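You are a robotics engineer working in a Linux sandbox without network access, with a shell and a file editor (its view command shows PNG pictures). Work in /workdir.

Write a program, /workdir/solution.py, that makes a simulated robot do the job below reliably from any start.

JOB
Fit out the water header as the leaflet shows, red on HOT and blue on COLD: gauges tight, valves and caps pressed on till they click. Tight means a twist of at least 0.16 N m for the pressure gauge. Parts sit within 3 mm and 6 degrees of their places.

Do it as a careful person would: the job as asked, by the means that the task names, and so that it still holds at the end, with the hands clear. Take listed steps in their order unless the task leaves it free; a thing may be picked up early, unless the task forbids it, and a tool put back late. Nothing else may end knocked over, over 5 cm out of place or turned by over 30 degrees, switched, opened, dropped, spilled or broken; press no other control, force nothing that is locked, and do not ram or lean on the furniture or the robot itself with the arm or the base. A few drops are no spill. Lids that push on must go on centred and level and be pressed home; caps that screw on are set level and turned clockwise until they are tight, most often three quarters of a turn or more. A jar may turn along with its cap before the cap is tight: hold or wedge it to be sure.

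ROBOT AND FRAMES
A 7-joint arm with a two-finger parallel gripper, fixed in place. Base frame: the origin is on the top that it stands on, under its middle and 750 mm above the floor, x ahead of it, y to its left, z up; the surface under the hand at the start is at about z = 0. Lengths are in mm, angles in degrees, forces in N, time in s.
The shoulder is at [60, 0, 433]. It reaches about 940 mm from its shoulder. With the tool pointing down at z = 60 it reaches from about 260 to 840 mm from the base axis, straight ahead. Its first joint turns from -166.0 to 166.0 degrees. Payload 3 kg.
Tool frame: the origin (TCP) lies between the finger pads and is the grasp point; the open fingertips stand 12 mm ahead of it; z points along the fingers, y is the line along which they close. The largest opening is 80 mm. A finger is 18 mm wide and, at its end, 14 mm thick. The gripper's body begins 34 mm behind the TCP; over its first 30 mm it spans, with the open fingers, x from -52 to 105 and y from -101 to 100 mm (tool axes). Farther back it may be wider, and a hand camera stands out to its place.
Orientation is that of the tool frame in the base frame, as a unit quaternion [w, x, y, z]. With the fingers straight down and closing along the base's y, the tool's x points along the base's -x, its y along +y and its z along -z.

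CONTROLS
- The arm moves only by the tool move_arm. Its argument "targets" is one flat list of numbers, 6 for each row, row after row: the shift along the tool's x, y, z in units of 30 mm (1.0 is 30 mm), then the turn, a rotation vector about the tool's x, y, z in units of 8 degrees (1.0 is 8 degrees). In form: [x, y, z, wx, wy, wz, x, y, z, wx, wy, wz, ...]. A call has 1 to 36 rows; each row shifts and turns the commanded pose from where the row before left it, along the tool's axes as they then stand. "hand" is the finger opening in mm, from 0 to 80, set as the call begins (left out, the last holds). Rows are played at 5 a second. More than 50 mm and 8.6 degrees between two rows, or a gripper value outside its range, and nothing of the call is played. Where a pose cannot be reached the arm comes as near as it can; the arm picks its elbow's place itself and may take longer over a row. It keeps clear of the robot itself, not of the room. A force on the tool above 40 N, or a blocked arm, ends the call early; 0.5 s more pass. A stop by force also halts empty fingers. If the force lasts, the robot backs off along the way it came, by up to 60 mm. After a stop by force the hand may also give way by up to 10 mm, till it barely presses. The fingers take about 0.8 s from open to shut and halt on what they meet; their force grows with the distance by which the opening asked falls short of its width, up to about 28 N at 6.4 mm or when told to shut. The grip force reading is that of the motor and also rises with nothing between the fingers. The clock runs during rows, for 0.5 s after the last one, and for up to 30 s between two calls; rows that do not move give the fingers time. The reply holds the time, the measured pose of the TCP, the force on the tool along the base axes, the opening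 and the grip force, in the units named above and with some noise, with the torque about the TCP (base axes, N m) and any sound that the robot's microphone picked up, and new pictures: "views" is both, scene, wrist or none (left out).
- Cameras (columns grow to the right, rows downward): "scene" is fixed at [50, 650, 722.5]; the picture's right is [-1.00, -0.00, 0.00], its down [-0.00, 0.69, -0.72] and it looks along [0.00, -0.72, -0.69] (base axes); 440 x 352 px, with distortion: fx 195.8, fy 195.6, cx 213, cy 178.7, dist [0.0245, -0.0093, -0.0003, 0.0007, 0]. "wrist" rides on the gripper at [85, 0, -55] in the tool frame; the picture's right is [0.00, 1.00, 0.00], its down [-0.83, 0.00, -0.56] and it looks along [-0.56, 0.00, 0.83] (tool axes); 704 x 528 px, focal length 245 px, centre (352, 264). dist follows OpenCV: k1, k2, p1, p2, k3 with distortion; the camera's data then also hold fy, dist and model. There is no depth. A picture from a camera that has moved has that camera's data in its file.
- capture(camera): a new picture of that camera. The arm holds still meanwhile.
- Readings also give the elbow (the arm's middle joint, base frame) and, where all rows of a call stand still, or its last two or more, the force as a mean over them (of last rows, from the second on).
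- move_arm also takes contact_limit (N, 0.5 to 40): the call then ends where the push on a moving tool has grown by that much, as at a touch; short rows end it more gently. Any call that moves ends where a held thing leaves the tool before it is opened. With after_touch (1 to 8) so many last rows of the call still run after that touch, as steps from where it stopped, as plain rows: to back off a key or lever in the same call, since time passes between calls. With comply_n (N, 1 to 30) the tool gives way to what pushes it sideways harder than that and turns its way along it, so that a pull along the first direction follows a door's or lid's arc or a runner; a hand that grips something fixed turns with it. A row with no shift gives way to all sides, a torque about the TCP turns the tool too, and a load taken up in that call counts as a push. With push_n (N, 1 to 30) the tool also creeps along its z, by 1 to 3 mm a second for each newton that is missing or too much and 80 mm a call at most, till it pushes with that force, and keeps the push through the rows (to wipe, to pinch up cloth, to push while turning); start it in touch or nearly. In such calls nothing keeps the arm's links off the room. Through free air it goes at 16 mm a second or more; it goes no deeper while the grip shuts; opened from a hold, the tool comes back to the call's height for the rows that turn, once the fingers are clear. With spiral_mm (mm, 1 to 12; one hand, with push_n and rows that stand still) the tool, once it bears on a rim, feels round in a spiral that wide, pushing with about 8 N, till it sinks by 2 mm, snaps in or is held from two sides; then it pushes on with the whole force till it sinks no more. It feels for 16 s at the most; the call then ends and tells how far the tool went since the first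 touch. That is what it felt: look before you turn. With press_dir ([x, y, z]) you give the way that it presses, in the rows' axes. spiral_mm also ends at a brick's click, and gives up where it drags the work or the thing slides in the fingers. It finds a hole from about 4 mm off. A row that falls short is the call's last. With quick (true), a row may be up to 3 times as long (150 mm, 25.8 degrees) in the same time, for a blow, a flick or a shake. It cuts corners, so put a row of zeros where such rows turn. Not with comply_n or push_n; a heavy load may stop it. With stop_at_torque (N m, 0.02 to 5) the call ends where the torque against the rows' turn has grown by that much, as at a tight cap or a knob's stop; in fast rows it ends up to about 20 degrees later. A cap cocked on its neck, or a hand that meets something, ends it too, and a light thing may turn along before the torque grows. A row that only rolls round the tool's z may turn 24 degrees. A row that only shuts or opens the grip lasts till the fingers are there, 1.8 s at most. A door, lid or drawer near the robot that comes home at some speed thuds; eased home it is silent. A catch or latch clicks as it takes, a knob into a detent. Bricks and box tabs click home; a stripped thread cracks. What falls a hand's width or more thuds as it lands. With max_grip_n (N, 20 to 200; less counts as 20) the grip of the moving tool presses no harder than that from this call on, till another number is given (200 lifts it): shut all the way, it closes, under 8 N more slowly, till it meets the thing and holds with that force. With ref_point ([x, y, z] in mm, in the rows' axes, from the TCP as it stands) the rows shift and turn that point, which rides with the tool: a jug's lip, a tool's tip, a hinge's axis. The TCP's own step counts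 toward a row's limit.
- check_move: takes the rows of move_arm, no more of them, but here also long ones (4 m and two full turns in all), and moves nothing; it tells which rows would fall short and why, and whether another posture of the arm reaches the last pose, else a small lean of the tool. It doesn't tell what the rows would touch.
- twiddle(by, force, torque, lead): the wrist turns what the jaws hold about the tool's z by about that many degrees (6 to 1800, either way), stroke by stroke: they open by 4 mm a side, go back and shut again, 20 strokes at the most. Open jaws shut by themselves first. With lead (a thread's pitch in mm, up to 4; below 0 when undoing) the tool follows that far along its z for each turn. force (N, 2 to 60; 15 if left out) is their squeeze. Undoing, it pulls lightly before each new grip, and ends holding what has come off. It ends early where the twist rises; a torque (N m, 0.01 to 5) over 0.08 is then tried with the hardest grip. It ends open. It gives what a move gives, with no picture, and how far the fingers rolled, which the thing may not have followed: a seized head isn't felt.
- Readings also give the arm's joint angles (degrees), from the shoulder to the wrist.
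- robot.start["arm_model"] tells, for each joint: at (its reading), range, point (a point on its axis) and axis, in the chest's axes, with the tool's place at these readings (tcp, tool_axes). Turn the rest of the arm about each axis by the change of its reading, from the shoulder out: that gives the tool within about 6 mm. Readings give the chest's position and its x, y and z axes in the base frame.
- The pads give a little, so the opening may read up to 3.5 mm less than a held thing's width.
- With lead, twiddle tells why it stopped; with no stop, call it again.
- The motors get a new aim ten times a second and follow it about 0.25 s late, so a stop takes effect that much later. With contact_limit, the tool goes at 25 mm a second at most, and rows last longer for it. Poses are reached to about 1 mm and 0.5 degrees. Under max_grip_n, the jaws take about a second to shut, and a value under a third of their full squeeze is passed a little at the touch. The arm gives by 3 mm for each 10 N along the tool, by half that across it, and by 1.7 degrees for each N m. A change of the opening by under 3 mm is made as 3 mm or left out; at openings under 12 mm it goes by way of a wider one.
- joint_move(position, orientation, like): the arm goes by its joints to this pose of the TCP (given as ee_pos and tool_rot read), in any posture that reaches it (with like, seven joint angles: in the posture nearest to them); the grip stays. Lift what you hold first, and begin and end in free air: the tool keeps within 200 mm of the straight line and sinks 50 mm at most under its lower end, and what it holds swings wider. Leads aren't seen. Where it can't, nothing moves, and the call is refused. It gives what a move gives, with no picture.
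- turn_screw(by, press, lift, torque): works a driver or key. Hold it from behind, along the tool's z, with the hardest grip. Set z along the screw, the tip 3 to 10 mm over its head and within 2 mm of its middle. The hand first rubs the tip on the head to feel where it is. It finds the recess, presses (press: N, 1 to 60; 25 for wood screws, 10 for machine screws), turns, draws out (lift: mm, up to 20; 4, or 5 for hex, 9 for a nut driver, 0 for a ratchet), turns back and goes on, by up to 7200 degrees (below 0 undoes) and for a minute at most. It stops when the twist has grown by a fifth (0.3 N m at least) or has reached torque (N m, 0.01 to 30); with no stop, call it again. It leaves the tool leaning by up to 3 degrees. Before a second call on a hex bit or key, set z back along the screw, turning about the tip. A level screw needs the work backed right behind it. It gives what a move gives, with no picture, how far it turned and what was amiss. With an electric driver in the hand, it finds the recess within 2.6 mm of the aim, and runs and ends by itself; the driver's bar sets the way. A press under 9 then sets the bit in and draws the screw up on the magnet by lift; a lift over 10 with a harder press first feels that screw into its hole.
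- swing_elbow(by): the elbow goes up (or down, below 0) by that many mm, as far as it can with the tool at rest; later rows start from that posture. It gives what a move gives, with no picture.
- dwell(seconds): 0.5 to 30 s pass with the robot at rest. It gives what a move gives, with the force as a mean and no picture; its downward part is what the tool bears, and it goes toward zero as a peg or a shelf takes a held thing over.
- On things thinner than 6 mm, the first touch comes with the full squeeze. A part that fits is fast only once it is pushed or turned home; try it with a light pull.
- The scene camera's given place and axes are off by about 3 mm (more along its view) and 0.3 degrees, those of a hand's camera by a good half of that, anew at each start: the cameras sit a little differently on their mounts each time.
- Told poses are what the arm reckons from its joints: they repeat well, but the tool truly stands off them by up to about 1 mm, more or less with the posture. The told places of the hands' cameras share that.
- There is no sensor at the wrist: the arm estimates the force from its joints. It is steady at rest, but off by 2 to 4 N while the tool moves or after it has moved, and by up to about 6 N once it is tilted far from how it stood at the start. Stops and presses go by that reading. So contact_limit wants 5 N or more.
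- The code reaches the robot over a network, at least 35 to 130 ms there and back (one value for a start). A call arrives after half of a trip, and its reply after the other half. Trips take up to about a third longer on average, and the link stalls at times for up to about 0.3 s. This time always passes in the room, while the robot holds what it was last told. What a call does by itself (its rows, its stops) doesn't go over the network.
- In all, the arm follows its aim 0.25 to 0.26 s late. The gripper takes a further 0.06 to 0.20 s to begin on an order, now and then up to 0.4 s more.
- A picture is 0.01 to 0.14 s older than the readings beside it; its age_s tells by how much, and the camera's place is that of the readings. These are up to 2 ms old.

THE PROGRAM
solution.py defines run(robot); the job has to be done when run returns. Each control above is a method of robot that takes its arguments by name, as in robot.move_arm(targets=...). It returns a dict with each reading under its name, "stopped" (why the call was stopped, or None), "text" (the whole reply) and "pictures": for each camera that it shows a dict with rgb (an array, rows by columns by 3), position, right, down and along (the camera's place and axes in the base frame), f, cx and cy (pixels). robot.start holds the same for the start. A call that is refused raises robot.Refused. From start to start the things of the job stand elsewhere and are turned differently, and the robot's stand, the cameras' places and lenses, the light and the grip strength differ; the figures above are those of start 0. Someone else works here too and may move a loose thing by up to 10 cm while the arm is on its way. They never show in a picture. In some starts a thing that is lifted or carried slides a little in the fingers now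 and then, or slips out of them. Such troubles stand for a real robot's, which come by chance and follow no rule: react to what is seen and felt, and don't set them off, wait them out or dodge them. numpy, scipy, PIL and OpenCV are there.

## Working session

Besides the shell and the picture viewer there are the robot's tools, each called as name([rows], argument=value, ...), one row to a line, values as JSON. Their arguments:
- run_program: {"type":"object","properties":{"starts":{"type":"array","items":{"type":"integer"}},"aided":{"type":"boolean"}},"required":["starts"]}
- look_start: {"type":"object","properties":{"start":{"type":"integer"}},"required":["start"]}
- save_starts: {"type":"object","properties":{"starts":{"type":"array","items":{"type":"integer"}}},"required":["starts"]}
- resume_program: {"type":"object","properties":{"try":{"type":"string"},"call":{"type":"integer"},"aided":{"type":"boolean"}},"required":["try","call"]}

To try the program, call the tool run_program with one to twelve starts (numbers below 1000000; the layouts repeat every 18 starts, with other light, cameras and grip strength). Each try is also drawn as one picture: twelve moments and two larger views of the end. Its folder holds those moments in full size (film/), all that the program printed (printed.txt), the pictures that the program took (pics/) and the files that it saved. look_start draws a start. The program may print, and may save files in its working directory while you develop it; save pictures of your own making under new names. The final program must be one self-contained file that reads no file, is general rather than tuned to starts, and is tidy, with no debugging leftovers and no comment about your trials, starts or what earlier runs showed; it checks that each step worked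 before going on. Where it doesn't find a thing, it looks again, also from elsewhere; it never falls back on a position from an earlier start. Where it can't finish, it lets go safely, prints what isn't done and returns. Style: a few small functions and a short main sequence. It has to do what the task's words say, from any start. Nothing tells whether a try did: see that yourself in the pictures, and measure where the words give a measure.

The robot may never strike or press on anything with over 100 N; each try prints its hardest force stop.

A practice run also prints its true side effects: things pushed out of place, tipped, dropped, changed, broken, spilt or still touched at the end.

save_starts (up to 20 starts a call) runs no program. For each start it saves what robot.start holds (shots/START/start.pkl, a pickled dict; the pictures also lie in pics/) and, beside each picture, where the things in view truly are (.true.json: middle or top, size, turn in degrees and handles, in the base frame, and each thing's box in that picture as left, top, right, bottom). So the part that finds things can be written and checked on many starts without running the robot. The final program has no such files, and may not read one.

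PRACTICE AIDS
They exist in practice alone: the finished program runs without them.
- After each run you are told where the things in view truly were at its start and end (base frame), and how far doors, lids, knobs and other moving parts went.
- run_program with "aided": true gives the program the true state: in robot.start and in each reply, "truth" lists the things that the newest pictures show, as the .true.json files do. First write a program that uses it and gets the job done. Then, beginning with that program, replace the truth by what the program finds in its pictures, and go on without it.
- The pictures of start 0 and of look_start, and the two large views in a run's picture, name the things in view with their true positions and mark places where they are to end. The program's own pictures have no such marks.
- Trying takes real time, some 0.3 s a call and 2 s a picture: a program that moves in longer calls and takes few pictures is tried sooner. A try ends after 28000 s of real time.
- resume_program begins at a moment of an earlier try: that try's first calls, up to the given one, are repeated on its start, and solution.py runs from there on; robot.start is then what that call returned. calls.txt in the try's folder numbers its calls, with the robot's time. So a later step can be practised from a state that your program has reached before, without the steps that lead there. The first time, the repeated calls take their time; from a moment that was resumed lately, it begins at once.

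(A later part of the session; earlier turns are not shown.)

```bash
cd /workdir && cat src/e_scene.py src/f_arm.py
```

```text
# ---------------------------------------------------------------- where the things are

class Thing:
    def __init__(self, kind, T):
        self.kind, self.pose = kind, T

    @property
    def centre(self):
        return apply(self.pose, self.kind.middle)

    @property
    def tilt(self):
        return angle_between(self.pose[:3, 2], Z)

    @property
    def on_end(self):
        return abs(self.tilt - 90) > 80

    @property
    def points(self):
        return apply(self.pose, self.kind.shape.points)


def resting(kind, turned, at):
    """The pose, turned as given, with the middle over a point and the lowest corner at its height."""
    T = shifted(turned, at - apply(turned, kind.middle))
    return shifted(T, Z * (at[2] - apply(T, kind.corners)[:, 2].min()))


def come_to_rest(thing):
    """A thing that was let go on the bench, in the stance that it will take."""
    kind, T = thing.kind, thing.pose
    tilt = min((tilt for tilt, _ in kind.stances), key=lambda tilt: abs(tilt - thing.tilt))
    turned = pose(turn=unit(np.cross(Z, T[:3, 2])) * (tilt - thing.tilt)) @ T
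    return Thing(kind, resting(kind, turned, thing.centre * [1, 1, 0]))


def best_views(views, thing, count=3):
    """The views that show most of the thing."""
    sizes = np.array([view.cover(thing.kind, thing.pose)[1] for view in views])
    return [views[i] for i in np.argsort(-sizes)[:count] if sizes[i] > max(30, 0.1 * sizes.max())]


def judge(views, thing):
    """The share of the thing's open pixels that bear it out, their number, and the share in sight."""
    covers = np.array([view.cover(thing.kind, thing.pose) for view in views]).reshape(-1, 4)
    shown, due, _, spill = covers.sum(0)
    return (shown - 0.5 * spill) / (due + 1), due, max(covers[:, 1] / (covers[:, 2] + 30), default=0)


def gone(views, thing):
    """Whether views from above, with all known things explained, show something else in the thing's place."""
    _, due, in_sight = judge([v for v in views if angle_between(v.camera[:3, 3] - thing.centre, Z) < 62], thing)
    return in_sight > 0.6 and due > 100


def find_lever(views, kind, T):
    """A valve's pose, rolled about its axis to where its lever shows."""
    def score(rolled):
        return sum(view.cover(kind, rolled)[:2] @ (1, -0.5) for view in views)

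    return max((T @ pose(turn=Z * roll) for roll in range(0, 360, 12)), key=score)


def settle(views, thing, reaches=(8, 4, 2), rise=0.1):
    """Fit a thing's pose to the views; one that stands may be about rise higher or lower."""
    kind = thing.kind
    frame = pose(thing.centre, Z * heading(thing.pose[:, 2]))
    loose = len(views) > 1
    slack = (4, 4, rise, rise, rise, 8) if thing.on_end else (4, 4, 0.3 + loose, 10, 0.5 + 2 * loose, 6)
    T = thing.pose
    if kind in VALVES.values():
        T = find_lever(views, kind, fit(views, kind.shape, T, frame, slack, reaches[:1]))
    return Thing(kind, fit(views, kind.shape, T, frame, slack, reaches))


def climb(score, start, steps):
    """A local maximum of score, by ever smaller steps along each of the directions given."""
    best = score(start), start
    for scale in (1, 1, 0.5, 0.5, 0.25):
        for step in steps:
            best = max(best, *((score(s), s) for s in (best[1] + scale * step, best[1] - scale * step)), key=lambda b: b[0])
    return best[1]


def likeness(view, thing):
    """How well a close view bears a thing out, by its edges and by its paints."""
    return agreement(view, thing.kind.shape, thing.pose) + judge([view], thing)[0]


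def find_in_hand(view, kind, held):
    """A held part's pose in the tool frame; it may have slid down or swung between the pads."""
    shape, pads, before = kind.shape, view.tool @ pose(Z * PAD_Z), view.tool @ held

    def slid(by):
        return nudged(before, pads, (by[0], 0, by[1], 0, by[2], 0))

    def score(by):
        return view.cover(kind, slid(by)) @ (1, -0.5, 0, 0)

    def merit(T):
        return likeness(view, Thing(kind, T)) - 0.04 * (T is not kept) - 0.04 * (angle_between(T[:3, 2], before[:3, 2]) > 2)

    best = kept = fit([view], shape, before, pads, (1, 0.3, 0.5, 0.3, 1, 3), (10, 5, 3, 2))
    if agreement(view, shape, kept) < 0.8:
        ways = np.array([[2.5, 0, 0], [0, 3, 0], [0, 0, 6], [-2, 3, 0], [1, 0, -5], [1, 0, 5]])
        starts = [before] + [slid(climb(score, np.array([0, 3.0, swing]), ways)) for swing in range(-36, 37, 18)]
        fits = [fit([view], shape, T, pads, (4, 0.3, 4, 0.3, 6, 4), (10, 5, 3, 2, 2)) for T in starts]
        fits += [fit([view], shape, shifted(before, -Z * sunk), pads, (0.7, 0.3, 1.5, 0.3, 0.7, 3), (10, 5, 3, 2))
                 for sunk in (3, 6, 9, 12)]
        best = max([kept, *fits], key=merit)
    print("   held" if best is kept else "   SLID", kind.name, (inverse(pads) @ best @ inverse(before) @ pads)[:3, 3], turn_between(pads, best @ inverse(before) @ pads), round(merit(kept), 2), round(merit(best), 2))  #DBG
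    return inverse(view.tool) @ best


def rivals(view, thing):
    """A thing in each of its stances, placed so that the view would show it where it shows this one."""
    kind, floor = thing.kind, Z * max(0, thing.points[:, 2].min())
    for tilt, roll in kind.stances:
        for yaw in range(0, 360, 20) if tilt % 180 else [0]:
            rival = Thing(kind, resting(kind, pose(turn=Z * yaw) @ pose(turn=Y * tilt) @ pose(turn=Z * roll), floor))
            yield Thing(kind, shifted(rival.pose, view.on_level(view.project(thing.centre), rival.centre[2]) - rival.centre))


def closer_look(view, thing):
    """The thing as a close view shows it; it may lie otherwise than it seemed to from afar."""
    reaches = (12, 6, 3, 2)
    found = [settle([view], thing, reaches, 0.4)]
    if thing.kind in STUBS.values() and not thing.on_end:
        found.append(Thing(thing.kind, found[0].pose @ pose(Z * thing.kind.length, Y * 180)))
    elif thing.kind not in STUBS.values() and agreement(view, thing.kind.shape, found[0].pose) < 0.62:
        others = sorted(rivals(view, thing), key=lambda rival: -view.cover(rival.kind, rival.pose) @ (1, -0.5, 0, 0))
        found += [settle([view], rival, reaches) for rival in others[:20 if thing.kind is CAP else 8]]
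    print("   closer", round(likeness(view, found[0]), 2), round(max(likeness(view, t) for t in found), 2))  #DBG
    return max(found, key=lambda t: likeness(view, t) + 0.05 * (t is found[0]))


def find_on_seat(view, step):
    """The part that stands on a step's seat, at any depth from the mouth down, or None."""
    kind, fits = step.kind, []
    for rise in np.arange(0, step.mouth - step.seat[2, 3] + 2, 4):
        T = shifted(step.seat, Z * rise)
        if kind in VALVES.values():
            T = find_lever([view], kind, T)
        fits.append(fit([view], kind.shape, T, level_frame(T), (0.4, 0.4, 1.5, 0.7, 0.7, 8), (6, 3, 2)))
    thing = Thing(kind, max(fits, key=lambda T: agreement(view, kind.shape, T) - 0.004 * T[2, 3]))
    share, _, in_sight = judge([view], thing)
    print("   on seat", round(share, 2), round(in_sight, 2), round(agreement(view, kind.shape, thing.pose), 2))  #DBG
    return thing if share > 0.55 and in_sight > 0.2 else None


def sits_home(thing, step):
    lever = angle_between(thing.pose[:3, 0], step.seat[:3, 0]) if step.kind in VALVES.values() else 0
    return (thing.pose - step.seat)[2, 3] < 4 and lever < 4


class Scene:
    """The header, the parts fitted to it and the loose things on the bench."""

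    def __init__(self, header, leaflet):
        self.header, self.fitted, self.loose, self.held = header, [], [], None
        self.furniture = np.vstack([apply(leaflet, LEAFLET.points), apply(header, BACK_SIGN.points), ROBOT_STAND.points])
        grid = np.dstack(np.meshgrid(np.arange(*BENCH_X, 4.0), np.arange(*BENCH_Y, 4.0), 0))
        self.floor = BOARD.corners[:, 2].max() * (abs(grid - BOARD.middle) < np.ptp(BOARD.corners, axis=0) / 2)[..., :2].all(2)
        self.grid = apply(header, grid) + Z * self.floor[..., None]
        self.bench = ~ROBOT_STAND.contains((self.grid + 80 * Z).reshape(-1, 3)).reshape(self.floor.shape)

    def obstacles(self, without=None):
        things = [thing.points for thing in self.fitted + self.loose if thing is not without]
        return np.vstack([self.furniture, apply(self.header, HEADER.points)] + things)

    def missing(self, kind):
        return KIT[kind] - sum(thing.kind is kind for thing in self.fitted + self.loose + [self.held] if thing)

    def seeds(self, views, paint, height, size):
        """Points of the bench over which the views show a paint at that height."""
        points, votes, weights = self.grid + Z * height, 0, 1e-3
        for view in views:
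            pixels = view.project(points)
            weight = sample(view.open, pixels) * (300 / np.linalg.norm(points - view.camera[:3, 3], axis=2)) ** 4
            votes, weights = votes + weight * sample(view.paints[paint], pixels), weights + weight
        votes = cv2.blur(votes / weights, (size, size)) * self.bench
        order = np.argsort(-votes, axis=None)[:min(600, (votes > 0.4).sum())]
        return self.grid.reshape(-1, 3)[order]

    def guesses(self, views, kind, tilt, roll):
        """Likely things of one kind in one stance, no two of them at the same place."""
        headings = range(0, 360, 15) if tilt % 180 else range(0, 180, 10) if kind is RACK else (0,)
        turns = [resting(kind, pose(turn=Z * a) @ pose(turn=Y * tilt) @ pose(turn=Z * roll), 0 * Z) for a in headings]
        height = apply(turns[0], kind.middle)[2] if kind not in (GAUGE, RACK) else kind.length
        paint = BLACK if kind is GAUGE and tilt else kind.paint
        seeds = self.seeds(views, paint, height, 9 if kind in (GAUGE, RACK) else 3)
        poses = np.repeat([turns], len(seeds), axis=0)
        poses[..., :3, 3] += seeds[:, None]
        poses, found = poses.reshape(-1, 4, 4), []
        if len(poses):
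            shown, due = match(views, kind.shape, poses)
            centres, score = poses[:, :3] @ np.r_[kind.middle, 1], (shown - 0.45 * due) * (due > 40)
            while score.max() > 0 and len(found) < 2 * self.missing(kind) + 1:
                found.append(Thing(kind, poses[score.argmax()]))
                score[np.linalg.norm(centres - found[-1].centre, axis=1) < max(20, kind.width)] = 0
        return found

    def admit(self, views, things, least):
        """Enter the things that the views bear out, the best first, each pixel for one of them only."""
        def merit(thing):
            share, due, _ = judge(views, thing)
            return (share - 0.3) * due

        for thing in sorted(things, key=merit, reverse=True):
            share, _, in_sight = judge(views, thing)
            dots = apply(thing.pose, thing.kind.shape.dots[:, :3])
            clash = any(other.kind.shape.contains(apply(inverse(other.pose), dots)).mean() > 0.33
                        for other in self.loose + self.fitted)
            if share > least and in_sight > 0.3 and not clash and self.missing(thing.kind) > 0:
                self.loose.append(thing)
                for view in views:
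                    view.explain(thing.kind.shape, thing.pose)

    def seek(self, views, kind, usual):
        """Seek things of a kind: as they are laid out, or else in any stance."""
        if kind is RACK:
            views = [view.colourless() for view in views]
        if kind in STUBS.values():
            holes = [rack.pose @ pose(hole) for rack in self.loose if rack.kind is RACK for hole in HOLES]
            self.admit(views, [Thing(kind, hole) for hole in holes], 0.55)
        stances = kind.stances if not usual else kind.stances[:2 if kind in VALVES.values() else kind not in STUBS.values()]
        things = [thing for stance in stances if self.missing(kind) > 0 for thing in self.guesses(views, kind, *stance)]
        things = [settle(best, thing) for thing in things if (best := best_views(views, thing))]
        self.admit(views, things, 0.65 if usual else 0.6)

    def explain(self, views):
        for view in views:
            view.explain(HEADER, self.header)
            view.explain(ROBOT_STAND, np.eye(4))
            for thing in self.fitted + self.loose:
                view.explain(thing.kind.shape, thing.pose)

    def update(self, views):
        """Forget the things that are no longer where they were, and seek those that are missing."""
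        self.explain(views)
        self.loose = [thing for thing in self.loose if not gone(views, thing)]
        for usual, kind in itertools.product((True, False), KIT):
            if self.missing(kind) > 0:
                self.seek(views, kind, usual)
                self.explain(views if kind is RACK else [])

    def recheck(self, view, thing):
        """Update the scene from a close view; returns the thing as it is now, if it is still about there."""
        self.loose.remove(thing)
        self.explain([view])
        self.admit([view], [closer_look(view, thing)], 0.6)
        self.update([view])
        return next((t for t in self.loose if t.kind is thing.kind and np.linalg.norm(t.centre - thing.centre) < 8
                     and angle_between(t.pose[:3, 2], thing.pose[:3, 2]) < 12), None)


# ---------------------------------------------------------------- the arm

class Trouble(Exception):
    """A step did not go as it should."""


class Chain:
    """The arm's kinematics, for many postures at once."""

    def __init__(self, start):
        model, chest = start["arm_model"], pose(start["chest position"])
        chest[:3, :3] = np.transpose(start["chest axes"])
        self.zero, (self.low, self.high) = np.array(model["at"]), np.transpose(model["range"])
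        self.points, self.axes = apply(chest, model["point"]), unit(model["axis"] @ chest[:3, :3].T)
        self.tool = pose(model["tcp"])
        self.tool[:3, :3] = Rotation.from_matrix(np.transpose(model["tool_axes"])).as_matrix()
        self.tool, self.shoulder = chest @ self.tool, self.points[0] * [1, 1, 0]

    def forward(self, joints):
        """The tool's poses, and the joints' points and axes."""
        T, points, axes = np.tile(np.eye(4), (len(joints), 1, 1)), [], []
        for point, axis, angles in zip(self.points, self.axes, np.radians(joints - self.zero).T):
            points.append(T[:, :3, :3] @ point + T[:, :3, 3])
            axes.append(T[:, :3, :3] @ axis)
            link = np.tile(np.eye(4), (len(joints), 1, 1))
            link[:, :3, :3] = Rotation.from_rotvec(angles[:, None] * axis).as_matrix()
            link[:, :3, 3] = point - link[:, :3, :3] @ point
            T = T @ link
        return T @ self.tool, np.stack(points, 1), np.stack(axes, 1)

    def solve(self, goals, like=None):
        """Postures for tool poses, and the degrees that each has to spare (below 0: out of reach)."""
        goals = np.array(goals)
        bearings = heading((goals[:, :3, 3] - 200 * goals[:, :3, 2] - self.shoulder).T)
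        joints = np.tile([0, 20, 0, 120, 0, 40, 0.0] if like is None else like, (len(goals), 1))
        if like is None:
            joints[:, 0], joints[:, 6] = bearings, wrapped(bearings - heading(-goals[:, :3, 0].T))
        for turn in range(30):
            tools, points, axes = self.forward(joints)
            swing = Rotation.from_matrix(goals[:, :3, :3] @ tools[:, :3, :3].transpose(0, 2, 1)).as_rotvec()
            miss = np.c_[(goals - tools)[:, :3, 3] / 300, swing]
            J = np.dstack([np.cross(axes, tools[:, None, :3, 3] - points) / 300, axes]).transpose(0, 2, 1)
            drift = -np.radians(joints) * [0, 0, 0.5, 0, 0.05, 0, 0] * (turn < 24)
            rest = miss - (J @ drift[..., None])[..., 0]
            step = drift + (J.transpose(0, 2, 1) @ np.linalg.solve(
                J @ J.transpose(0, 2, 1) + 1e-3 * np.eye(6), rest[..., None]))[..., 0]
            joints += np.degrees(step / np.maximum(1, 2 * abs(step).max(1, keepdims=True)))
        joints[:, 6] = wrapped(joints[:, 6] + 45) - 45
        spare = np.minimum(joints - self.low, self.high - joints)
        spare[:, 3] = np.minimum(spare[:, 3], joints[:, 3] - STRAIGHT_ELBOW)
        return joints, np.where(np.linalg.norm(miss, axis=1) < 0.003, spare.min(1), -99)


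STRAIGHT_ELBOW = 32


class Arm:
    """The robot's controls in terms of poses; aim is the pose that it was last told."""

    def __init__(self, robot):
        self.robot, self.chain, self.readings = robot, Chain(robot.start), dict(robot.start)
        self.aim, self.heard = self.pose, ""

    @property
    def pose(self):
        T = pose(self.readings["ee_pos"])
        T[:3, :3] = Rotation.from_quat(np.roll(self.readings["tool_rot"], -1)).as_matrix()
        return T

    @property
    def joints(self):
        return np.array(self.readings["joint angles"], float)

    @property
    def gap(self):
        return self.readings["finger_gap"]

    @property
    def force(self):
        return self.readings["wrist_force"][2]

    def call(self, control, aim=None, **options):
        reply = getattr(self.robot, control)(**options)
        self.readings.update(reply)
        self.heard += str(reply.get("heard", ""))
        self.aim = self.aim if aim is None else aim
        if reply["stopped"] or not alike(self.aim, self.pose, 2, 1):
            self.aim = self.pose
        if "left the tool" in (reply["stopped"] or ""):
            raise Trouble("the part slipped out of the fingers")
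        return reply

    def follow(self, path, step=45.0, **options):
        """Move through the poses; returns the last reply, which tells of a stop."""
        path = spaced([self.aim, *path], step)
        path.append(path[-1])
        rows = [np.r_[apply(inverse(A), B[:3, 3]) / 30, turn_between(A, B) / 8] for A, B in zip(path, path[1:])]
        for first in range(0, len(rows), 36):
            last = min(first + 36, len(rows))
            reply = self.call("move_arm", path[last], targets=np.ravel(rows[first:last]).tolist(), **options)
            if reply["stopped"]:
                break
        return reply

    def move(self, *path, **options):
        """A move through free air."""
        stopped = self.follow(path, **options)["stopped"]
        if stopped:
            raise Trouble(f"a move was stopped: {stopped}")
        if not alike(path[-1], self.pose, 5, 3):
            raise Trouble("a move fell short")

    def bear_on(self, by):
        """Shift the aim while the tool may be held back; returns the upward force on it."""
        aim = shifted(self.aim, by)
        if not self.follow([aim, aim])["stopped"]:
            self.aim = aim
        return self.force

    def reach(self, goal, joints):
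        """Go by the joints to a pose in the given posture, in legs short enough to be taken straight."""
        postures = np.linspace(self.joints, joints, int(abs(joints - self.joints).max() / 65) + 2)[1:]
        for tool, posture in zip([*self.chain.forward(postures)[0][:-1], goal], postures):
            quaternion = np.roll(Rotation.from_matrix(tool[:3, :3]).as_quat(), 1)
            try:
                stopped = self.call("joint_move", tool, position=tool[:3, 3].tolist(), orientation=quaternion.tolist(),
                                    like=posture.tolist())["stopped"]
            except self.robot.Refused as refusal:
                raise Trouble(f"a move was refused: {refusal}") from None
            if stopped:
                raise Trouble(f"a move was stopped: {stopped}")

    def lift(self, goal):
        """Straight up; by the joints where the arm is folded so far that its elbow would swing out."""
        path = spaced([self.aim, goal], 60)[1:]
        postures = self.chain.solve(path, self.joints)[0]
        if postures[:, 3].max() < 150 or alike(self.aim, goal, 20, 5):
            self.move(goal)
        else:
            for tool, posture in zip(path, postures):
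                self.reach(tool, posture)

    def picture(self):
        return self.call("capture", camera="wrist")["pictures"]["wrist"]

    def grip(self, opening):
        self.call("move_arm", targets=[0.0] * 6, hand=float(opening))
        return self.gap
```

```bash
cd /workdir && cat src/g_plan.py
```

```text
# ---------------------------------------------------------------- planning

NEVER = np.inf


class Field:
    """Distances from some pieces, up to 24 mm, on a grid."""

    def __init__(self, pieces, cell):
        self.corners = np.vstack([piece.corners for piece in pieces])
        self.cell, self.low = cell, self.corners.min(0) - 25
        axes = [np.arange(low, high + 25 + cell, cell, np.float32) for low, high in zip(self.low, self.corners.max(0))]
        x, y, z = np.meshgrid(*axes, indexing="ij", sparse=True)
        self.values = np.float32(24)
        for piece in pieces:
            faces = np.float32(np.c_[piece.normals, piece.offsets])
            outside = functools.reduce(np.maximum, (a * x + b * y + c * z - d for a, b, c, d in faces))
            self.values = np.minimum(self.values, outside)

    def __call__(self, *coordinates):
        return self.values[tuple(np.clip((c - np.float32(low)) / self.cell + 0.5, 0, size - 1).astype(np.int32)
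                                 for c, low, size in zip(coordinates, self.low, self.values.shape))]


FINGER = Field(finger_pieces(0)[4:], 0.7)
BODY = Field([taper(((-25, 25), (-100, 101), -104), ((-19, 19), (-101, 101), -35)),
              taper(((-33, 33), (-35, 35), -106), ((-20, 20), (-35, 35), -35)),
              block(BLACK, (-52, -20), (-16, 16), (-82, -45)),
              taper(((-14, 14), (-14, 14), -25), ((-14, 14), (-14, 14), 1), CAMERA_IN_TOOL),
              taper(((20, 40), (-6, 6), -96), ((72, 92), (-6, 6), -68)),
              drum(WHITE, -170, -106, 46, sides=16),
              block(WHITE, (-33, 33), (-90, 0), (-145, -104)), block(WHITE, (-8, 8), (0, 104), (-120, -60))], 2.0)


def hand_room(tools, gap, points):
    """For each tool pose, how far the fingers and the gripper's body keep from the points."""
    rooms = []
    points = np.float32(np.r_[points, [[0, 0, -999]]].T)
    for T in np.float32(tools):
        x, y, z = T[:3, :3].T @ (points - T[:3, 3:])
        near = (abs(x - 25) < 105) & (abs(y) < 125) & (abs(z + 80) < 116)
        x, y, z = x[near], y[near], z[near]
        rooms.append((FINGER(x, abs(y) - gap / 2, z).min(initial=24), BODY(x, y, z).min(initial=24)))
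    return np.transpose(rooms)


class Planner:
    """Rates the poses of the hand among the things of the scene, but for one that it handles."""

    def __init__(self, chain, scene, without=None, coming=()):
        self.chain, self.scene = chain, scene
        self.points = np.vstack([scene.obstacles(without), *(thing.points for thing in coming)])
        self.tree = cKDTree(self.points[::2], balanced_tree=False)

    def near(self, tools):
        places = np.asarray(tools)[:, :3, 3]
        return self.points[((self.points > places.min(0) - (200, 200, 90)) & (self.points < places.max(0) + 220)).all(1)]

    def arm_room(self, joints):
        """How far the wrist and the forearm keep from the bench and all on it."""
        tools, points, axes = self.chain.forward(joints)
        wrist, elbow, side, tcp, back = points[:, 5], points[:, 3], axes[:, 5], tools[:, :3, 3], -tools[:, :3, 2]
        balls = ((tcp + back * 180, 52), (tcp + back * 210, 60), (wrist, 65), (wrist + 60 * side, 60),
                 (wrist - 60 * side, 60), (0.7 * wrist + 0.3 * elbow, 105), (0.4 * wrist + 0.6 * elbow, 95))
        return np.min([np.minimum(self.tree.query(centre, distance_upper_bound=150)[0], centre[:, 2]) - radius
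                       for centre, radius in balls], axis=0)

    def costs(self, tools, gap):
        """How tight and how awkward each tool pose is."""
        def tight(room, least, ample):
            return np.where(room < least, NEVER, 6 * ramp(room, ample, least) ** 2)

        fingers, body = hand_room(tools, gap, self.near(tools))
        costs = tight(fingers, 1.2, 9) + tight(body, 3, 18)
        free = costs < NEVER
        if free.any():
            joints, spare = self.chain.solve(np.concatenate([pose(Z * up) @ np.array(tools)[free] for up in (0, 70, 150)]))
            joints, (there, above, far_above) = joints[:free.sum()], spare.reshape(3, -1)
            costs[free] += (tight(self.arm_room(joints), 2, 30) + tight(np.minimum(there, above), 3, 20)
                            + 4 * ramp(far_above, 8, 0) + 3 * ramp(abs(joints[:, 6] + 45), 110, 160))
        return costs

    def room(self, tools, gap, load):
        """How far the hand and the points of its load keep from everything, over all the poses."""
        carried = np.vstack([apply(T, load) for T in tools])
        return min(hand_room(tools, gap, self.near(tools)).min(), carried[:, 2].min(),
                   self.tree.query(carried, distance_upper_bound=30)[0].min())

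    def raised(self, tool, height, like=None):
        """The tool at a height, drawn outward if the arm cannot fold so far; also its posture and what that has to spare."""
        outward = unit((tool[:3, 3] - self.chain.shoulder) * [1, 1, 0])
        tools = [shifted(tool, Z * max(0, height - tool[2, 3]) + outward * by) for by in (0, 25, 50, 75, -30, -60)]
        joints, spare = self.chain.solve(tools, like)
        best = np.argmax(np.minimum(spare, 3))
        return tools[best], joints[best], spare[best]

    def route(self, start, joints, goal, gap, load):
        """The lowest clear way across for the hand and its load: its two ends, and the posture at the second."""
        for height in range(int(min(start[2, 3], goal[2, 3])), 460, 25):
            up, first, _ = self.raised(start, height, joints) if height > start[2, 3] else (start, joints, 0)
            over, last, spare = self.raised(goal, height)
            steps = np.linspace(first, last, int(abs(last - first).max() / 2) + 2)
            slants = [spaced([low, high], 8)[1:] for low, high in ((start, up), (goal, over)) if (low != high)[:2, 3].any()]
            if (spare > 0 and self.room(self.chain.forward(steps)[0], gap, load) > 16 and self.arm_room(steps).min() > 6
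                    and all(self.room(slant, gap, load) > 5 for slant in slants)):
                return up, over, last
        raise Trouble("no clear way for the hand")


def headroom(tool, gap):
    """How far the hand may come down before it is too near the bench."""
    finger = FINGER.corners + Y * gap / 2
    return min(apply(tool, np.r_[finger, finger * [1, -1, 1]])[:, 2].min() - 3, apply(tool, BODY.corners)[:, 2].min() - 6)


class Grasp:
    """A way to take a thing: the tool's pose, the opening, and the thing's pose in the hand."""

    def __init__(self, thing, hold, yaw, pitch, roll=0, aside=0, play=18):
        self.thing, self.way, kind = thing, (hold, yaw, pitch, roll, aside, play), thing.kind
        endwise = hold not in kind.holds
        self.width = kind.length if endwise else kind.width
        self.opening = min(self.width + play, 79)
        self.tool = hand_pose(apply(thing.pose, Z * hold), yaw, pitch, roll) @ pose((aside, 0, -PAD_Z))
        rise = max(-headroom(self.tool, self.opening), 0 if thing.on_end else 2.5)
        self.tool = shifted(self.tool, Z * rise)
        self.held = inverse(self.tool) @ thing.pose
        x, y, z = apply(self.held, kind.shape.points).T
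        in_the_way = (abs(x) < 9.5) & (abs(y) > self.width / 2 + 2) & (z < 12.5)
        self.cost = abs(pitch) / 15 + abs(roll) / 6 + abs(aside) / 2 + (18 - play) / 5
        self.cost += 3 if endwise else 0.3 * kind.holds.index(hold)
        if rise > 7 or z.min() < -30 or in_the_way.any():
            self.cost = NEVER

    @property
    def lean(self):
        return angle_between(self.held[:3, 2], -Z)

    @property
    def fit_for_seating(self):
        """Whether the part is held near its top, between the pads, and straight enough."""
        kind, pads = self.thing.kind, apply(inverse(self.held), Z * PAD_Z)
        lean, aside = (3, 2.6) if kind is GAUGE else (18, 7) if kind in VALVES.values() else (33, 7)
        return self.lean < lean and abs(pads[0:2]).max() < aside and -8 < pads[2] - kind.holds[0] < 12


def grasps(planner, thing, cramped=False):
    """The ways in which the hand can take a thing, the easiest first."""
    kind, along, pitches = thing.kind, heading(thing.pose[:, 2]), range(-45, 46, 15)
    asides, plays = ((-2.5, 0, 2.5), [10]) if cramped else ([0], [18])
    if thing.on_end:
        yaws = heading(thing.pose[:, 0]) + np.arange(0, 360, 7.5 if cramped else 15)
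        ways = itertools.product(kind.holds[:1] if thing.tilt < 90 else kind.holds, yaws, pitches, [0], asides, plays)
    else:
        rolls = (-16, -8, 0, 8, 16) if cramped else [0]
        ways = list(itertools.product(kind.holds, (along, along + 180), pitches, rolls, asides, plays))
        if kind in (CAP, *VALVES.values()):
            ways += itertools.product([kind.length / 2], (along - 90, along + 90), pitches, [0], asides, plays)
    found = [Grasp(thing, *way) for way in ways]
    for opening in {grasp.opening for grasp in found}:
        alike = [grasp for grasp in found if grasp.opening == opening and grasp.cost < NEVER]
        for grasp, cost in zip(alike, planner.costs([grasp.tool for grasp in alike], opening) if alike else ()):
            grasp.cost += cost
    if not cramped and min(grasp.cost for grasp in found) > 4:
        found += grasps(planner, thing, True)
    return sorted((grasp for grasp in found if grasp.cost < NEVER), key=lambda grasp: grasp.cost)


def seating(planner, grasp, seat):
    """The cost and the pose of the tool that best brings a part, held so, to its seat."""
    spins = [0] if grasp.thing.kind in VALVES.values() else range(0, 360, 15)
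    tools = [seat @ pose(turn=Z * spin) @ inverse(grasp.held) for spin in spins]
    costs = planner.costs(tools, grasp.opening) + [angle_between(-T[:3, 0], planner.scene.header[:3, 1]) / 60 for T in tools]
    return costs.min(), tools[costs.argmin()]


def lowered(tool, kind, held, spot):
    """The tool, turned as it is, where the held thing touches the bench at a spot."""
    return resting(kind, tool @ held, spot) @ inverse(held)


def letting_go(grasp):
    """The cost and the pitch at which to set a thing down: upright if that can be, else lying."""
    kind, (_, _, taken, roll, _, _), options = grasp.thing.kind, grasp.way, [(NEVER, 0)]
    upright = np.clip(heading(-grasp.held[[2, 0], 2]), -52, 52)
    for pitch in (upright, *range(-45, 46, 15)):
        tool = lowered(hand_pose(0 * Z, 0, pitch, roll), kind, grasp.held, 0 * Z)
        tilt = Thing(kind, tool @ grasp.held).tilt
        if headroom(tool, grasp.opening) > -1.5:
            if tilt < kind.sway:
                options.append((tilt / 5, pitch))
            elif abs(tilt - 90) < 20 and (pitch == taken or grasp.thing.tilt > 110):
                options.append((5 + abs(tilt - 90) / 5, pitch))
    return min(options)


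def free_spots(planner, near):
    """Places on the bench with room around them and in easy reach, the best first."""
    grid = np.dstack(np.meshgrid(np.arange(BENCH_X[0] + 100, BENCH_X[1] - 100, 20), np.arange(BENCH_Y[0] + 100, -90, 20), 0))
    spots = apply(planner.scene.header, grid.reshape(-1, 3))
    room = cKDTree(planner.points[::3, :2]).query(spots[:, :2])[0]
    reach = np.linalg.norm(spots - planner.chain.shoulder, axis=1)
    costs = 6 * ramp(room, 130, 45) + (abs(reach - 480) / 130) ** 2 + np.linalg.norm(spots - near, axis=1) / 400
    costs[room < 45] = NEVER
    while costs.min() < NEVER:
        yield costs.min(), spots[costs.argmin()]
        costs[np.linalg.norm(spots - spots[costs.argmin()], axis=1) < 60] = NEVER


def landing(planner, grasp):
    """The tool pose at which to set a thing down so that it is easy to take again."""
    kind, pitch, options = grasp.thing.kind, letting_go(grasp)[1], [(NEVER, None)]
    for cost, spot in free_spots(planner, grasp.thing.centre):
        if cost > min(option[0] for option in options):
            break
        tools = [lowered(hand_pose(spot, yaw, pitch, grasp.way[3]), kind, grasp.held, spot) for yaw in range(0, 360, 15)]
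        things = [Thing(kind, tool @ grasp.held) for tool in tools]
        again = [hand_pose(apply(t.pose, Z * kind.holds[0]), *((heading(-t.pose[:, 0]), 0) if t.tilt < 45 else
                                                               (heading(t.pose[:, 2]), -45))) for t in things]
        turns = [np.linalg.norm(turn_between(grasp.tool, tool)) / 200 for tool in tools]
        options += zip(cost + planner.costs(tools, grasp.opening) + planner.costs(again, grasp.opening) + turns, tools)
    cost, tool = min(options, key=lambda option: option[0])
    if cost == NEVER:
        raise Trouble(f"no room to set the {kind.name} down")
    return tool
```

```bash
cd /workdir && cat src/h_job.py
```

```text
# ---------------------------------------------------------------- looking about

class Scout:
    """Moves the hand about the bench and keeps the scene up to date. While it holds a part, grasp tells how."""

    def __init__(self, robot):
        self.arm, self.scene, self.grasp, self.strays = Arm(robot), None, None, []
        self.grey, self.mount = grey_of([robot.start["pictures"]["wrist"]]), np.eye(4)

    def planner(self, without=None, coming=()):
        return Planner(self.arm.chain, self.scene, without, coming)

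    def look(self):
        return View(self.arm.picture(), self.arm.gap, self.grey, self.mount)

    def rise(self, by):
        """Straight up, as far as the arm can."""
        self.arm.follow([shifted(self.arm.aim, Z * by)])

    def travel(self, goal, opening=None):
        """Up, across and down to a pose in free air, and there in the posture that was planned."""
        arm, planner, gap = self.arm, self.planner(), max(self.arm.gap, opening or 0)
        load = apply(self.grasp.held, self.scene.held.kind.shape.dots[::3, :3]) if self.grasp else [0 * Z]
        for _ in range(3):
            up, over, joints = planner.route(arm.aim, arm.joints, goal, gap, load)
            if alike(up, arm.aim, 1, 1):
                break
            arm.lift(up)
        if opening and abs(opening - arm.gap) > 3:
            arm.grip(opening)
        if abs(joints - arm.joints).max() > 12:
            arm.reach(over, joints)
            arm.move(goal)
        else:
            arm.move(over, over, goal)

    def sweep(self, radius, bearings):
        """Pictures from high above, in an arc around the robot."""
        arm, pictures = self.arm, []
        for bearing in bearings:
            tool = hand_pose(arm.chain.shoulder + towards(bearing) * radius + Z * 400, bearing, -15)
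            with contextlib.suppress(Trouble):
                arm.reach(tool, arm.chain.solve([tool])[0][0])
            pictures.append(arm.picture())
        return pictures

    def survey(self):
        """Find the header, measure the camera's mount on it, and find the parts."""
        bearings = np.linspace(-75, 112.5, 6)
        self.arm.grip(80)
        self.rise(400 - self.arm.aim[2, 3])
        for radius, order in ((450, bearings), (560, bearings[::-1] - 18), (380, bearings + 18)):
            pictures = self.sweep(radius, order)
            self.grey = grey_of(pictures)
            views = [View(picture, 80, self.grey) for picture in pictures]
            header = find_header(views)
            if header is not None:
                break
        else:
            raise Trouble("the header was not found")
        self.scene = Scene(header, find_leaflet(views, header))
        for yaw in (180, 90, 0):
            self.travel(header @ hand_pose((50, 0, 170), yaw))
            views.append(self.look())
        header, self.mount = calibrate(views, header)
        for view in views:
            view.set_mount(self.mount)
        self.scene = Scene(header, find_leaflet(views, header))
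        views += [self.look_down(apply(header, (x, -60, 0)), heading(header[:, 1])) for x in (380, -290)]
        self.scene.update(views)
        self.search(lambda: not any(map(self.scene.missing, KIT)), apply(header, -Y * 250), turns=[90])

    def look_down(self, spot, yaw):
        """A view of the bench around a spot, as nearly towards yaw as the arm allows."""
        outward = spot * [1, 1, 0] - self.arm.chain.shoulder
        spot = self.arm.chain.shoulder + unit(outward) * np.clip(np.linalg.norm(outward), 300, 680)
        turns = np.arange(-180, 180, 30)
        tools = [hand_pose(spot + Z * 270, yaw + turn, -10) for turn in turns]
        self.travel(tools[np.argmin(self.planner().costs(tools, 80) + abs(turns) / 30)], 80)
        return self.look()

    def search(self, content, near, within=np.inf, turns=(90, 210, 330)):
        """Look over the bench, from a point outward and then from other sides, until content."""
        spots = apply(self.scene.header, [(x, y, 0) for x in range(-400, 600, 225) for y in (0, -190, -400)])
        spots = [near, *spots[np.linalg.norm(spots - self.arm.chain.shoulder, axis=1) < 900]]
        for turn, spot in itertools.product(turns, sorted(spots, key=lambda spot: np.linalg.norm(spot - near))):
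            if not content() and np.linalg.norm(spot - near) < within:
                with contextlib.suppress(Trouble):
                    self.scene.update([self.look_down(spot, heading(self.scene.header[:, 0]) + turn)])

    def find(self, kind):
        """The loose parts of a kind. What has got away is sought first, since it may be in the hand's way."""
        def found():
            return [thing for thing in self.scene.loose if thing.kind is kind]

        while self.strays:
            stray, place = self.strays.pop()
            self.search(lambda: not self.scene.missing(stray), place * [1, 1, 0], 220, (90, 250))
        self.search(found, self.arm.aim[:3, 3] * [1, 1, 0])
        if not found():
            raise Trouble(f"no {kind.name} was found")
        return found()


# ---------------------------------------------------------------- taking and setting down

class Handler(Scout):
    """Takes loose parts and sets them down."""

    def __init__(self, robot):
        super().__init__(robot)
        self.failed, self.weighed, self.parked = [], [], []

    def options(self, thing, seat=None, coming=()):
        """Ways to take a thing, as (cost, grasp, whether it can go straight to the seat)."""
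        planner, found = self.planner(thing, coming), []
        parked = any(np.linalg.norm(thing.centre - spot) < 40 for spot in self.parked)
        for grasp in grasps(planner, thing):
            if found and grasp.cost > min(option[0] for option in found):
                break
            cost = grasp.cost + 6 * sum(alike(grasp.tool, tool, 10, 20) for tool in self.failed)
            if seat is not None and grasp.fit_for_seating:
                found.append((cost + grasp.lean / 10 + seating(planner, grasp, seat)[0], grasp, True))
            down = letting_go(grasp)[0]
            found.append((cost + 5 + down + 20 * (down >= 5 and parked and thing.tilt < 110), grasp, False))
        return sorted((option for option in found if option[0] < NEVER), key=lambda option: option[0])

    def close_on(self, grasp):
        """Come down gently on a thing from just above and shut the fingers on it."""
        arm = self.arm
        arm.move(shifted(grasp.tool, Z * 50))
        arm.follow([grasp.tool], step=5, contact_limit=8)
        if not alike(arm.pose, grasp.tool, 3, 3) or not -3.5 < arm.grip(0) - grasp.width < 2.5:
            arm.grip(grasp.opening)
            raise Trouble(f"the fingers did not get hold of the {grasp.thing.kind.name}")
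        grasp.held = shifted(grasp.held, (inverse(arm.pose) @ grasp.tool)[:3, 3] * [1, 0, 1])
        self.grasp, self.scene.held = grasp, grasp.thing

    def take(self, grasp):
        """Look again from close by and take the thing; False if it is no longer as it was."""
        hold, yaw, *way = grasp.way
        self.failed.append(grasp.tool)
        self.travel(shifted(grasp.tool, Z * 65), grasp.opening)
        thing = self.scene.recheck(self.look(), grasp.thing)
        if thing is None:
            print("MOVED", grasp.thing.kind.name, grasp.thing.centre)  #DBG
            self.strays.append((grasp.thing.kind, grasp.thing.centre))
            self.failed.pop()
            return False
        if not thing.on_end:
            yaw += heading(thing.pose[:, 2]) - heading(grasp.thing.pose[:, 2])
        grasp = Grasp(thing, hold, yaw, *way)
        if grasp.cost + self.planner(thing).costs([grasp.tool], grasp.opening)[0] == NEVER:
            return False
        self.close_on(grasp)
        self.failed.pop()
        self.scene.loose.remove(thing)
        self.arm.move(shifted(self.arm.aim, Z * 30), step=10)
        return True

    def holds_part(self):
        return self.grasp is not None and abs(self.arm.gap - self.grasp.width) < 6

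    def look_at_held(self):
        """A view past the held part, from which its pose in the fingers is brought up to date."""
        view, kind = self.look(), self.scene.held.kind
        if not self.holds_part():
            raise Trouble(f"the {kind.name} is no longer in the fingers")
        self.grasp.held = find_in_hand(view, kind, self.grasp.held)
        view.hide(kind.shape, view.tool @ self.grasp.held)
        return view

    def let_go(self):
        opening, self.grasp, self.scene.held = self.grasp.opening, None, None
        self.arm.grip(opening)
        self.arm.move(shifted(self.arm.aim, Z * 45), step=15)

    def set_down(self):
        """Set the held part down in a free place, upright where that can be."""
        arm, kind, planned = self.arm, self.scene.held.kind, None
        while planned is None or not alike(planned, self.grasp.held, 3, 3):
            planned, tool = self.grasp.held, landing(self.planner(), self.grasp)
            self.travel(shifted(tool, Z * 25))
            self.look_at_held()
        arm.follow([shifted(tool, -Z * 5)], step=3, contact_limit=5)
        self.scene.loose.append(come_to_rest(Thing(kind, arm.pose @ self.grasp.held)))
        self.weighed.append(self.scene.loose[-1])
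        self.parked.append(self.scene.loose[-1].centre)
        self.let_go()

    def clear_away(self, thing):
        """Move a part to a free place; if the hand cannot get at it, its nearest neighbour that it can."""
        parts = [other for other in self.scene.loose if other.kind is not RACK]
        for other in sorted(parts, key=lambda other: np.linalg.norm(other.centre - thing.centre))[:4]:
            for _, grasp, _ in self.options(other)[:1]:
                print("clear", other.kind.name, apply(inverse(self.scene.header), other.centre), grasp.way)  #DBG
                if self.take(grasp):
                    self.set_down()
                return
        raise Trouble(f"the hand cannot get at the {thing.kind.name}")

    def shut_in(self, thing, coming):
        """Whether a part is out of the hand's reach, or will be much harder to take once the coming ones are fitted."""
        def cost(extra):
            return min((option[0] for option in self.options(thing, None, extra)), default=NEVER)

        later = cost(coming)
        return later > 14 and later >= cost(()) + 3

    def make_room(self, to_do):
        """Move away the loose parts that would be shut in by the time that their turn comes."""
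        for thing in [thing for thing in self.scene.loose if thing not in self.weighed]:
            self.weighed.append(thing)
            turn = max((n for n, step in enumerate(to_do) if step.kind is thing.kind), default=0)
            if turn and np.linalg.norm(thing.centre - self.scene.header[:3, 3]) < 330:
                coming = [Thing(step.kind, step.seat) for step in to_do[:turn]]
                for _ in range(3):
                    if thing in self.scene.loose and self.shut_in(thing, coming):
                        self.clear_away(thing)

    def fetch(self, step):
        """Get a part into the hand, held so that it can go on its seat."""
        for _ in range(12):
            things = self.find(step.kind)
            options = [option for thing in things for option in self.options(thing, step.seat)]
            if not options:
                self.clear_away(things[0])
                continue
            cost, grasp, ready = min(options, key=lambda option: option[0])
            print("take", step.name, apply(inverse(self.scene.header), grasp.thing.centre), round(grasp.thing.tilt), np.round(grasp.way), round(cost, 1), ready)  #DBG
            if self.take(grasp):
                if ready:
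                    return
                self.set_down()
        raise Trouble(f"no {step.kind.name} could be brought upright into the hand")

    def recover(self):
        """After a mishap: get the hand clear, and set down what it still holds or note where that was lost."""
        for _ in range(4):
            with contextlib.suppress(Trouble):
                self.rise(40)
                if self.holds_part():
                    self.set_down()
                elif self.grasp:
                    self.strays.append((self.scene.held.kind, self.arm.aim[:3, 3]))
                self.grasp = self.scene.held = None
                return
        raise Trouble("the arm could not be brought clear")


# ---------------------------------------------------------------- fitting

class Fitter(Handler):
    """Fits the parts to the header."""

    def foot(self):
        return (self.arm.pose @ self.grasp.held)[2, 3]

    def aim_at(self, step):
        """Bring the held part over the mouth of its seat; returns the tool's pose with the part seated."""
        arm, header, above, planned = self.arm, self.scene.header, Z * (step.mouth - step.seat[2, 3]), None
        while planned is None or not alike(planned, self.grasp.held, 3, 4):
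            planned, (cost, tool) = self.grasp.held, seating(self.planner(), self.grasp, step.seat)
            if cost == NEVER or not self.grasp.fit_for_seating:
                raise Trouble(f"the {step.kind.name} sits askew in the fingers")
            self.travel(shifted(tool, above + Z * 30))
            arm.move(shifted(tool, above + Z * 16))
            view = self.look_at_held()
        site = fit([view], HEADER, header, level_frame(step.seat), (1, 1, 1, 0.01, 0.01, 0.03), (4, 2, 2))
        print("   site", (site @ inverse(header) @ step.seat - step.seat)[:3, 3])  #DBG
        foot = apply(site @ inverse(header), step.seat[:3, 3])
        if step.kind is not GAUGE:
            tool = tool @ planned @ inverse(self.grasp.held)
        tool = shifted(tool, foot - (tool @ self.grasp.held)[:3, 3])
        arm.move(shifted(tool, above + Z * 8))
        return tool

    def put_on(self, step):
        """Start the held part on its seat; if it keeps meeting the rim, feel for the way in."""
        arm = self.arm
        for attempt in range(3):
            tool = self.aim_at(step)
            arm.follow([tool], step=2, contact_limit=7)
            if self.foot() > step.mouth - 2 and attempt:
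                arm.call("move_arm", targets=[0.0] * 12, push_n=9, spiral_mm=5, press_dir=(-tool[2, :3]).tolist())
            print("   foot", self.foot(), "mouth", step.mouth, "seat", step.seat[2, 3])  #DBG
            if self.foot() < step.mouth - 2:
                return tool
        raise Trouble(f"the {step.kind.name} did not go on")

    def press(self, step, tool):
        """Push the held part down, harder bit by bit, until it clicks or bears the full push; True if it is home."""
        arm, clicks = self.arm, step.kind not in STUBS.values()
        for _ in range(14):
            by = (tool - arm.pose)[:3, 3] * [0.7, 0.7, 0] - Z * (3 if arm.force < 12 else 2)
            if "snap" in arm.heard or arm.bear_on(by) > (29 if clicks else 11):
                break
        print("   pressed", self.foot(), arm.heard, arm.force)  #DBG
        home = "snap" in arm.heard or self.foot() < step.seat[2, 3] + 2.5
        arm.follow([shifted(tool, Z * (arm.pose - tool)[2, 3])])
        self.let_go()
        return home

    def screw(self):
        """Turn the held gauge until the twist has risen to what counts as tight."""
        for _ in range(5):
            reply = self.arm.call("twiddle", by=720, force=15, lead=1.5, torque=0.25)
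            tight = "twist" in (reply["stopped"] or "")
            if tight:
                break
        print("   screwed", self.foot(), tight)  #DBG
        self.grasp.opening = 79
        self.let_go()
        return tight

    def inspect(self, step):
        """The part that stands on the step's seat, home or not; None if there is none."""
        view = self.look()
        self.scene.explain([view])
        return find_on_seat(view, step)

    def retake(self, step):
        """Take hold of a part that stands on its seat already; returns the tool's pose with it seated, or None."""
        planner = self.planner()
        front = heading(self.scene.header[:, 1])
        self.travel(hand_pose(apply(step.seat, Z * (step.kind.length + 50)), front), step.kind.width + 18)
        thing = self.inspect(step)
        if thing is None:
            return None
        front += wrapped(heading(thing.pose[:, 0]) - heading(step.seat[:, 0])) * (step.kind in VALVES.values())
        grasp = Grasp(thing, step.kind.holds[0], front, 0)
        self.close_on(grasp)
        tool = seating(planner, grasp, step.seat)[1] if step.kind in VALVES.values() else grasp.tool
        self.arm.move(shifted(tool, Z * (self.arm.aim - tool)[2, 3]))
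        return tool

    def fit_part(self, step):
        """Do one step and see that the part sits as it should."""
        arm, fast = self.arm, False
        for attempt in range(8):
            try:
                arm.heard = ""
                at_seat = attempt and np.linalg.norm((arm.aim - step.seat)[:2, 3]) < 60
                tool = self.retake(step) if at_seat else None
                if tool is None:
                    fast = False
                    self.fetch(step)
                    arm.heard = ""
                    tool = self.put_on(step)
                fast |= self.screw() if step.kind is GAUGE else self.press(step, tool)
                thing = self.inspect(step)
                if thing: print("   seen", step.name, (inverse(step.seat) @ thing.pose)[:3, 3], turn_between(step.seat, thing.pose))  #DBG
                if fast and thing and sits_home(thing, step):
                    self.scene.fitted.append(Thing(step.kind, step.seat))
                    return
                print("NOT HOME", step.name, fast)  #DBG
            except Trouble as trouble:
                print(f"{step.name}: {trouble}")
                self.recover()
        raise Trouble(f"{step.name} could not be fitted")


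def run(robot):
    fitter, to_do = Fitter(robot), None
    try:
        fitter.survey()
        to_do = steps(fitter.scene.header)
        while to_do:
            try:
                fitter.make_room(to_do)
            except Trouble as trouble:
                print(f"making room: {trouble}")
                fitter.recover()
            fitter.fit_part(to_do[0])
            to_do.pop(0)
        fitter.rise(120)
        print("All parts are fitted.")
    except Trouble as trouble:
        print(f"Stopped: {trouble}. Not done:", ", ".join(step.name for step in to_do) if to_do else "all steps")
```

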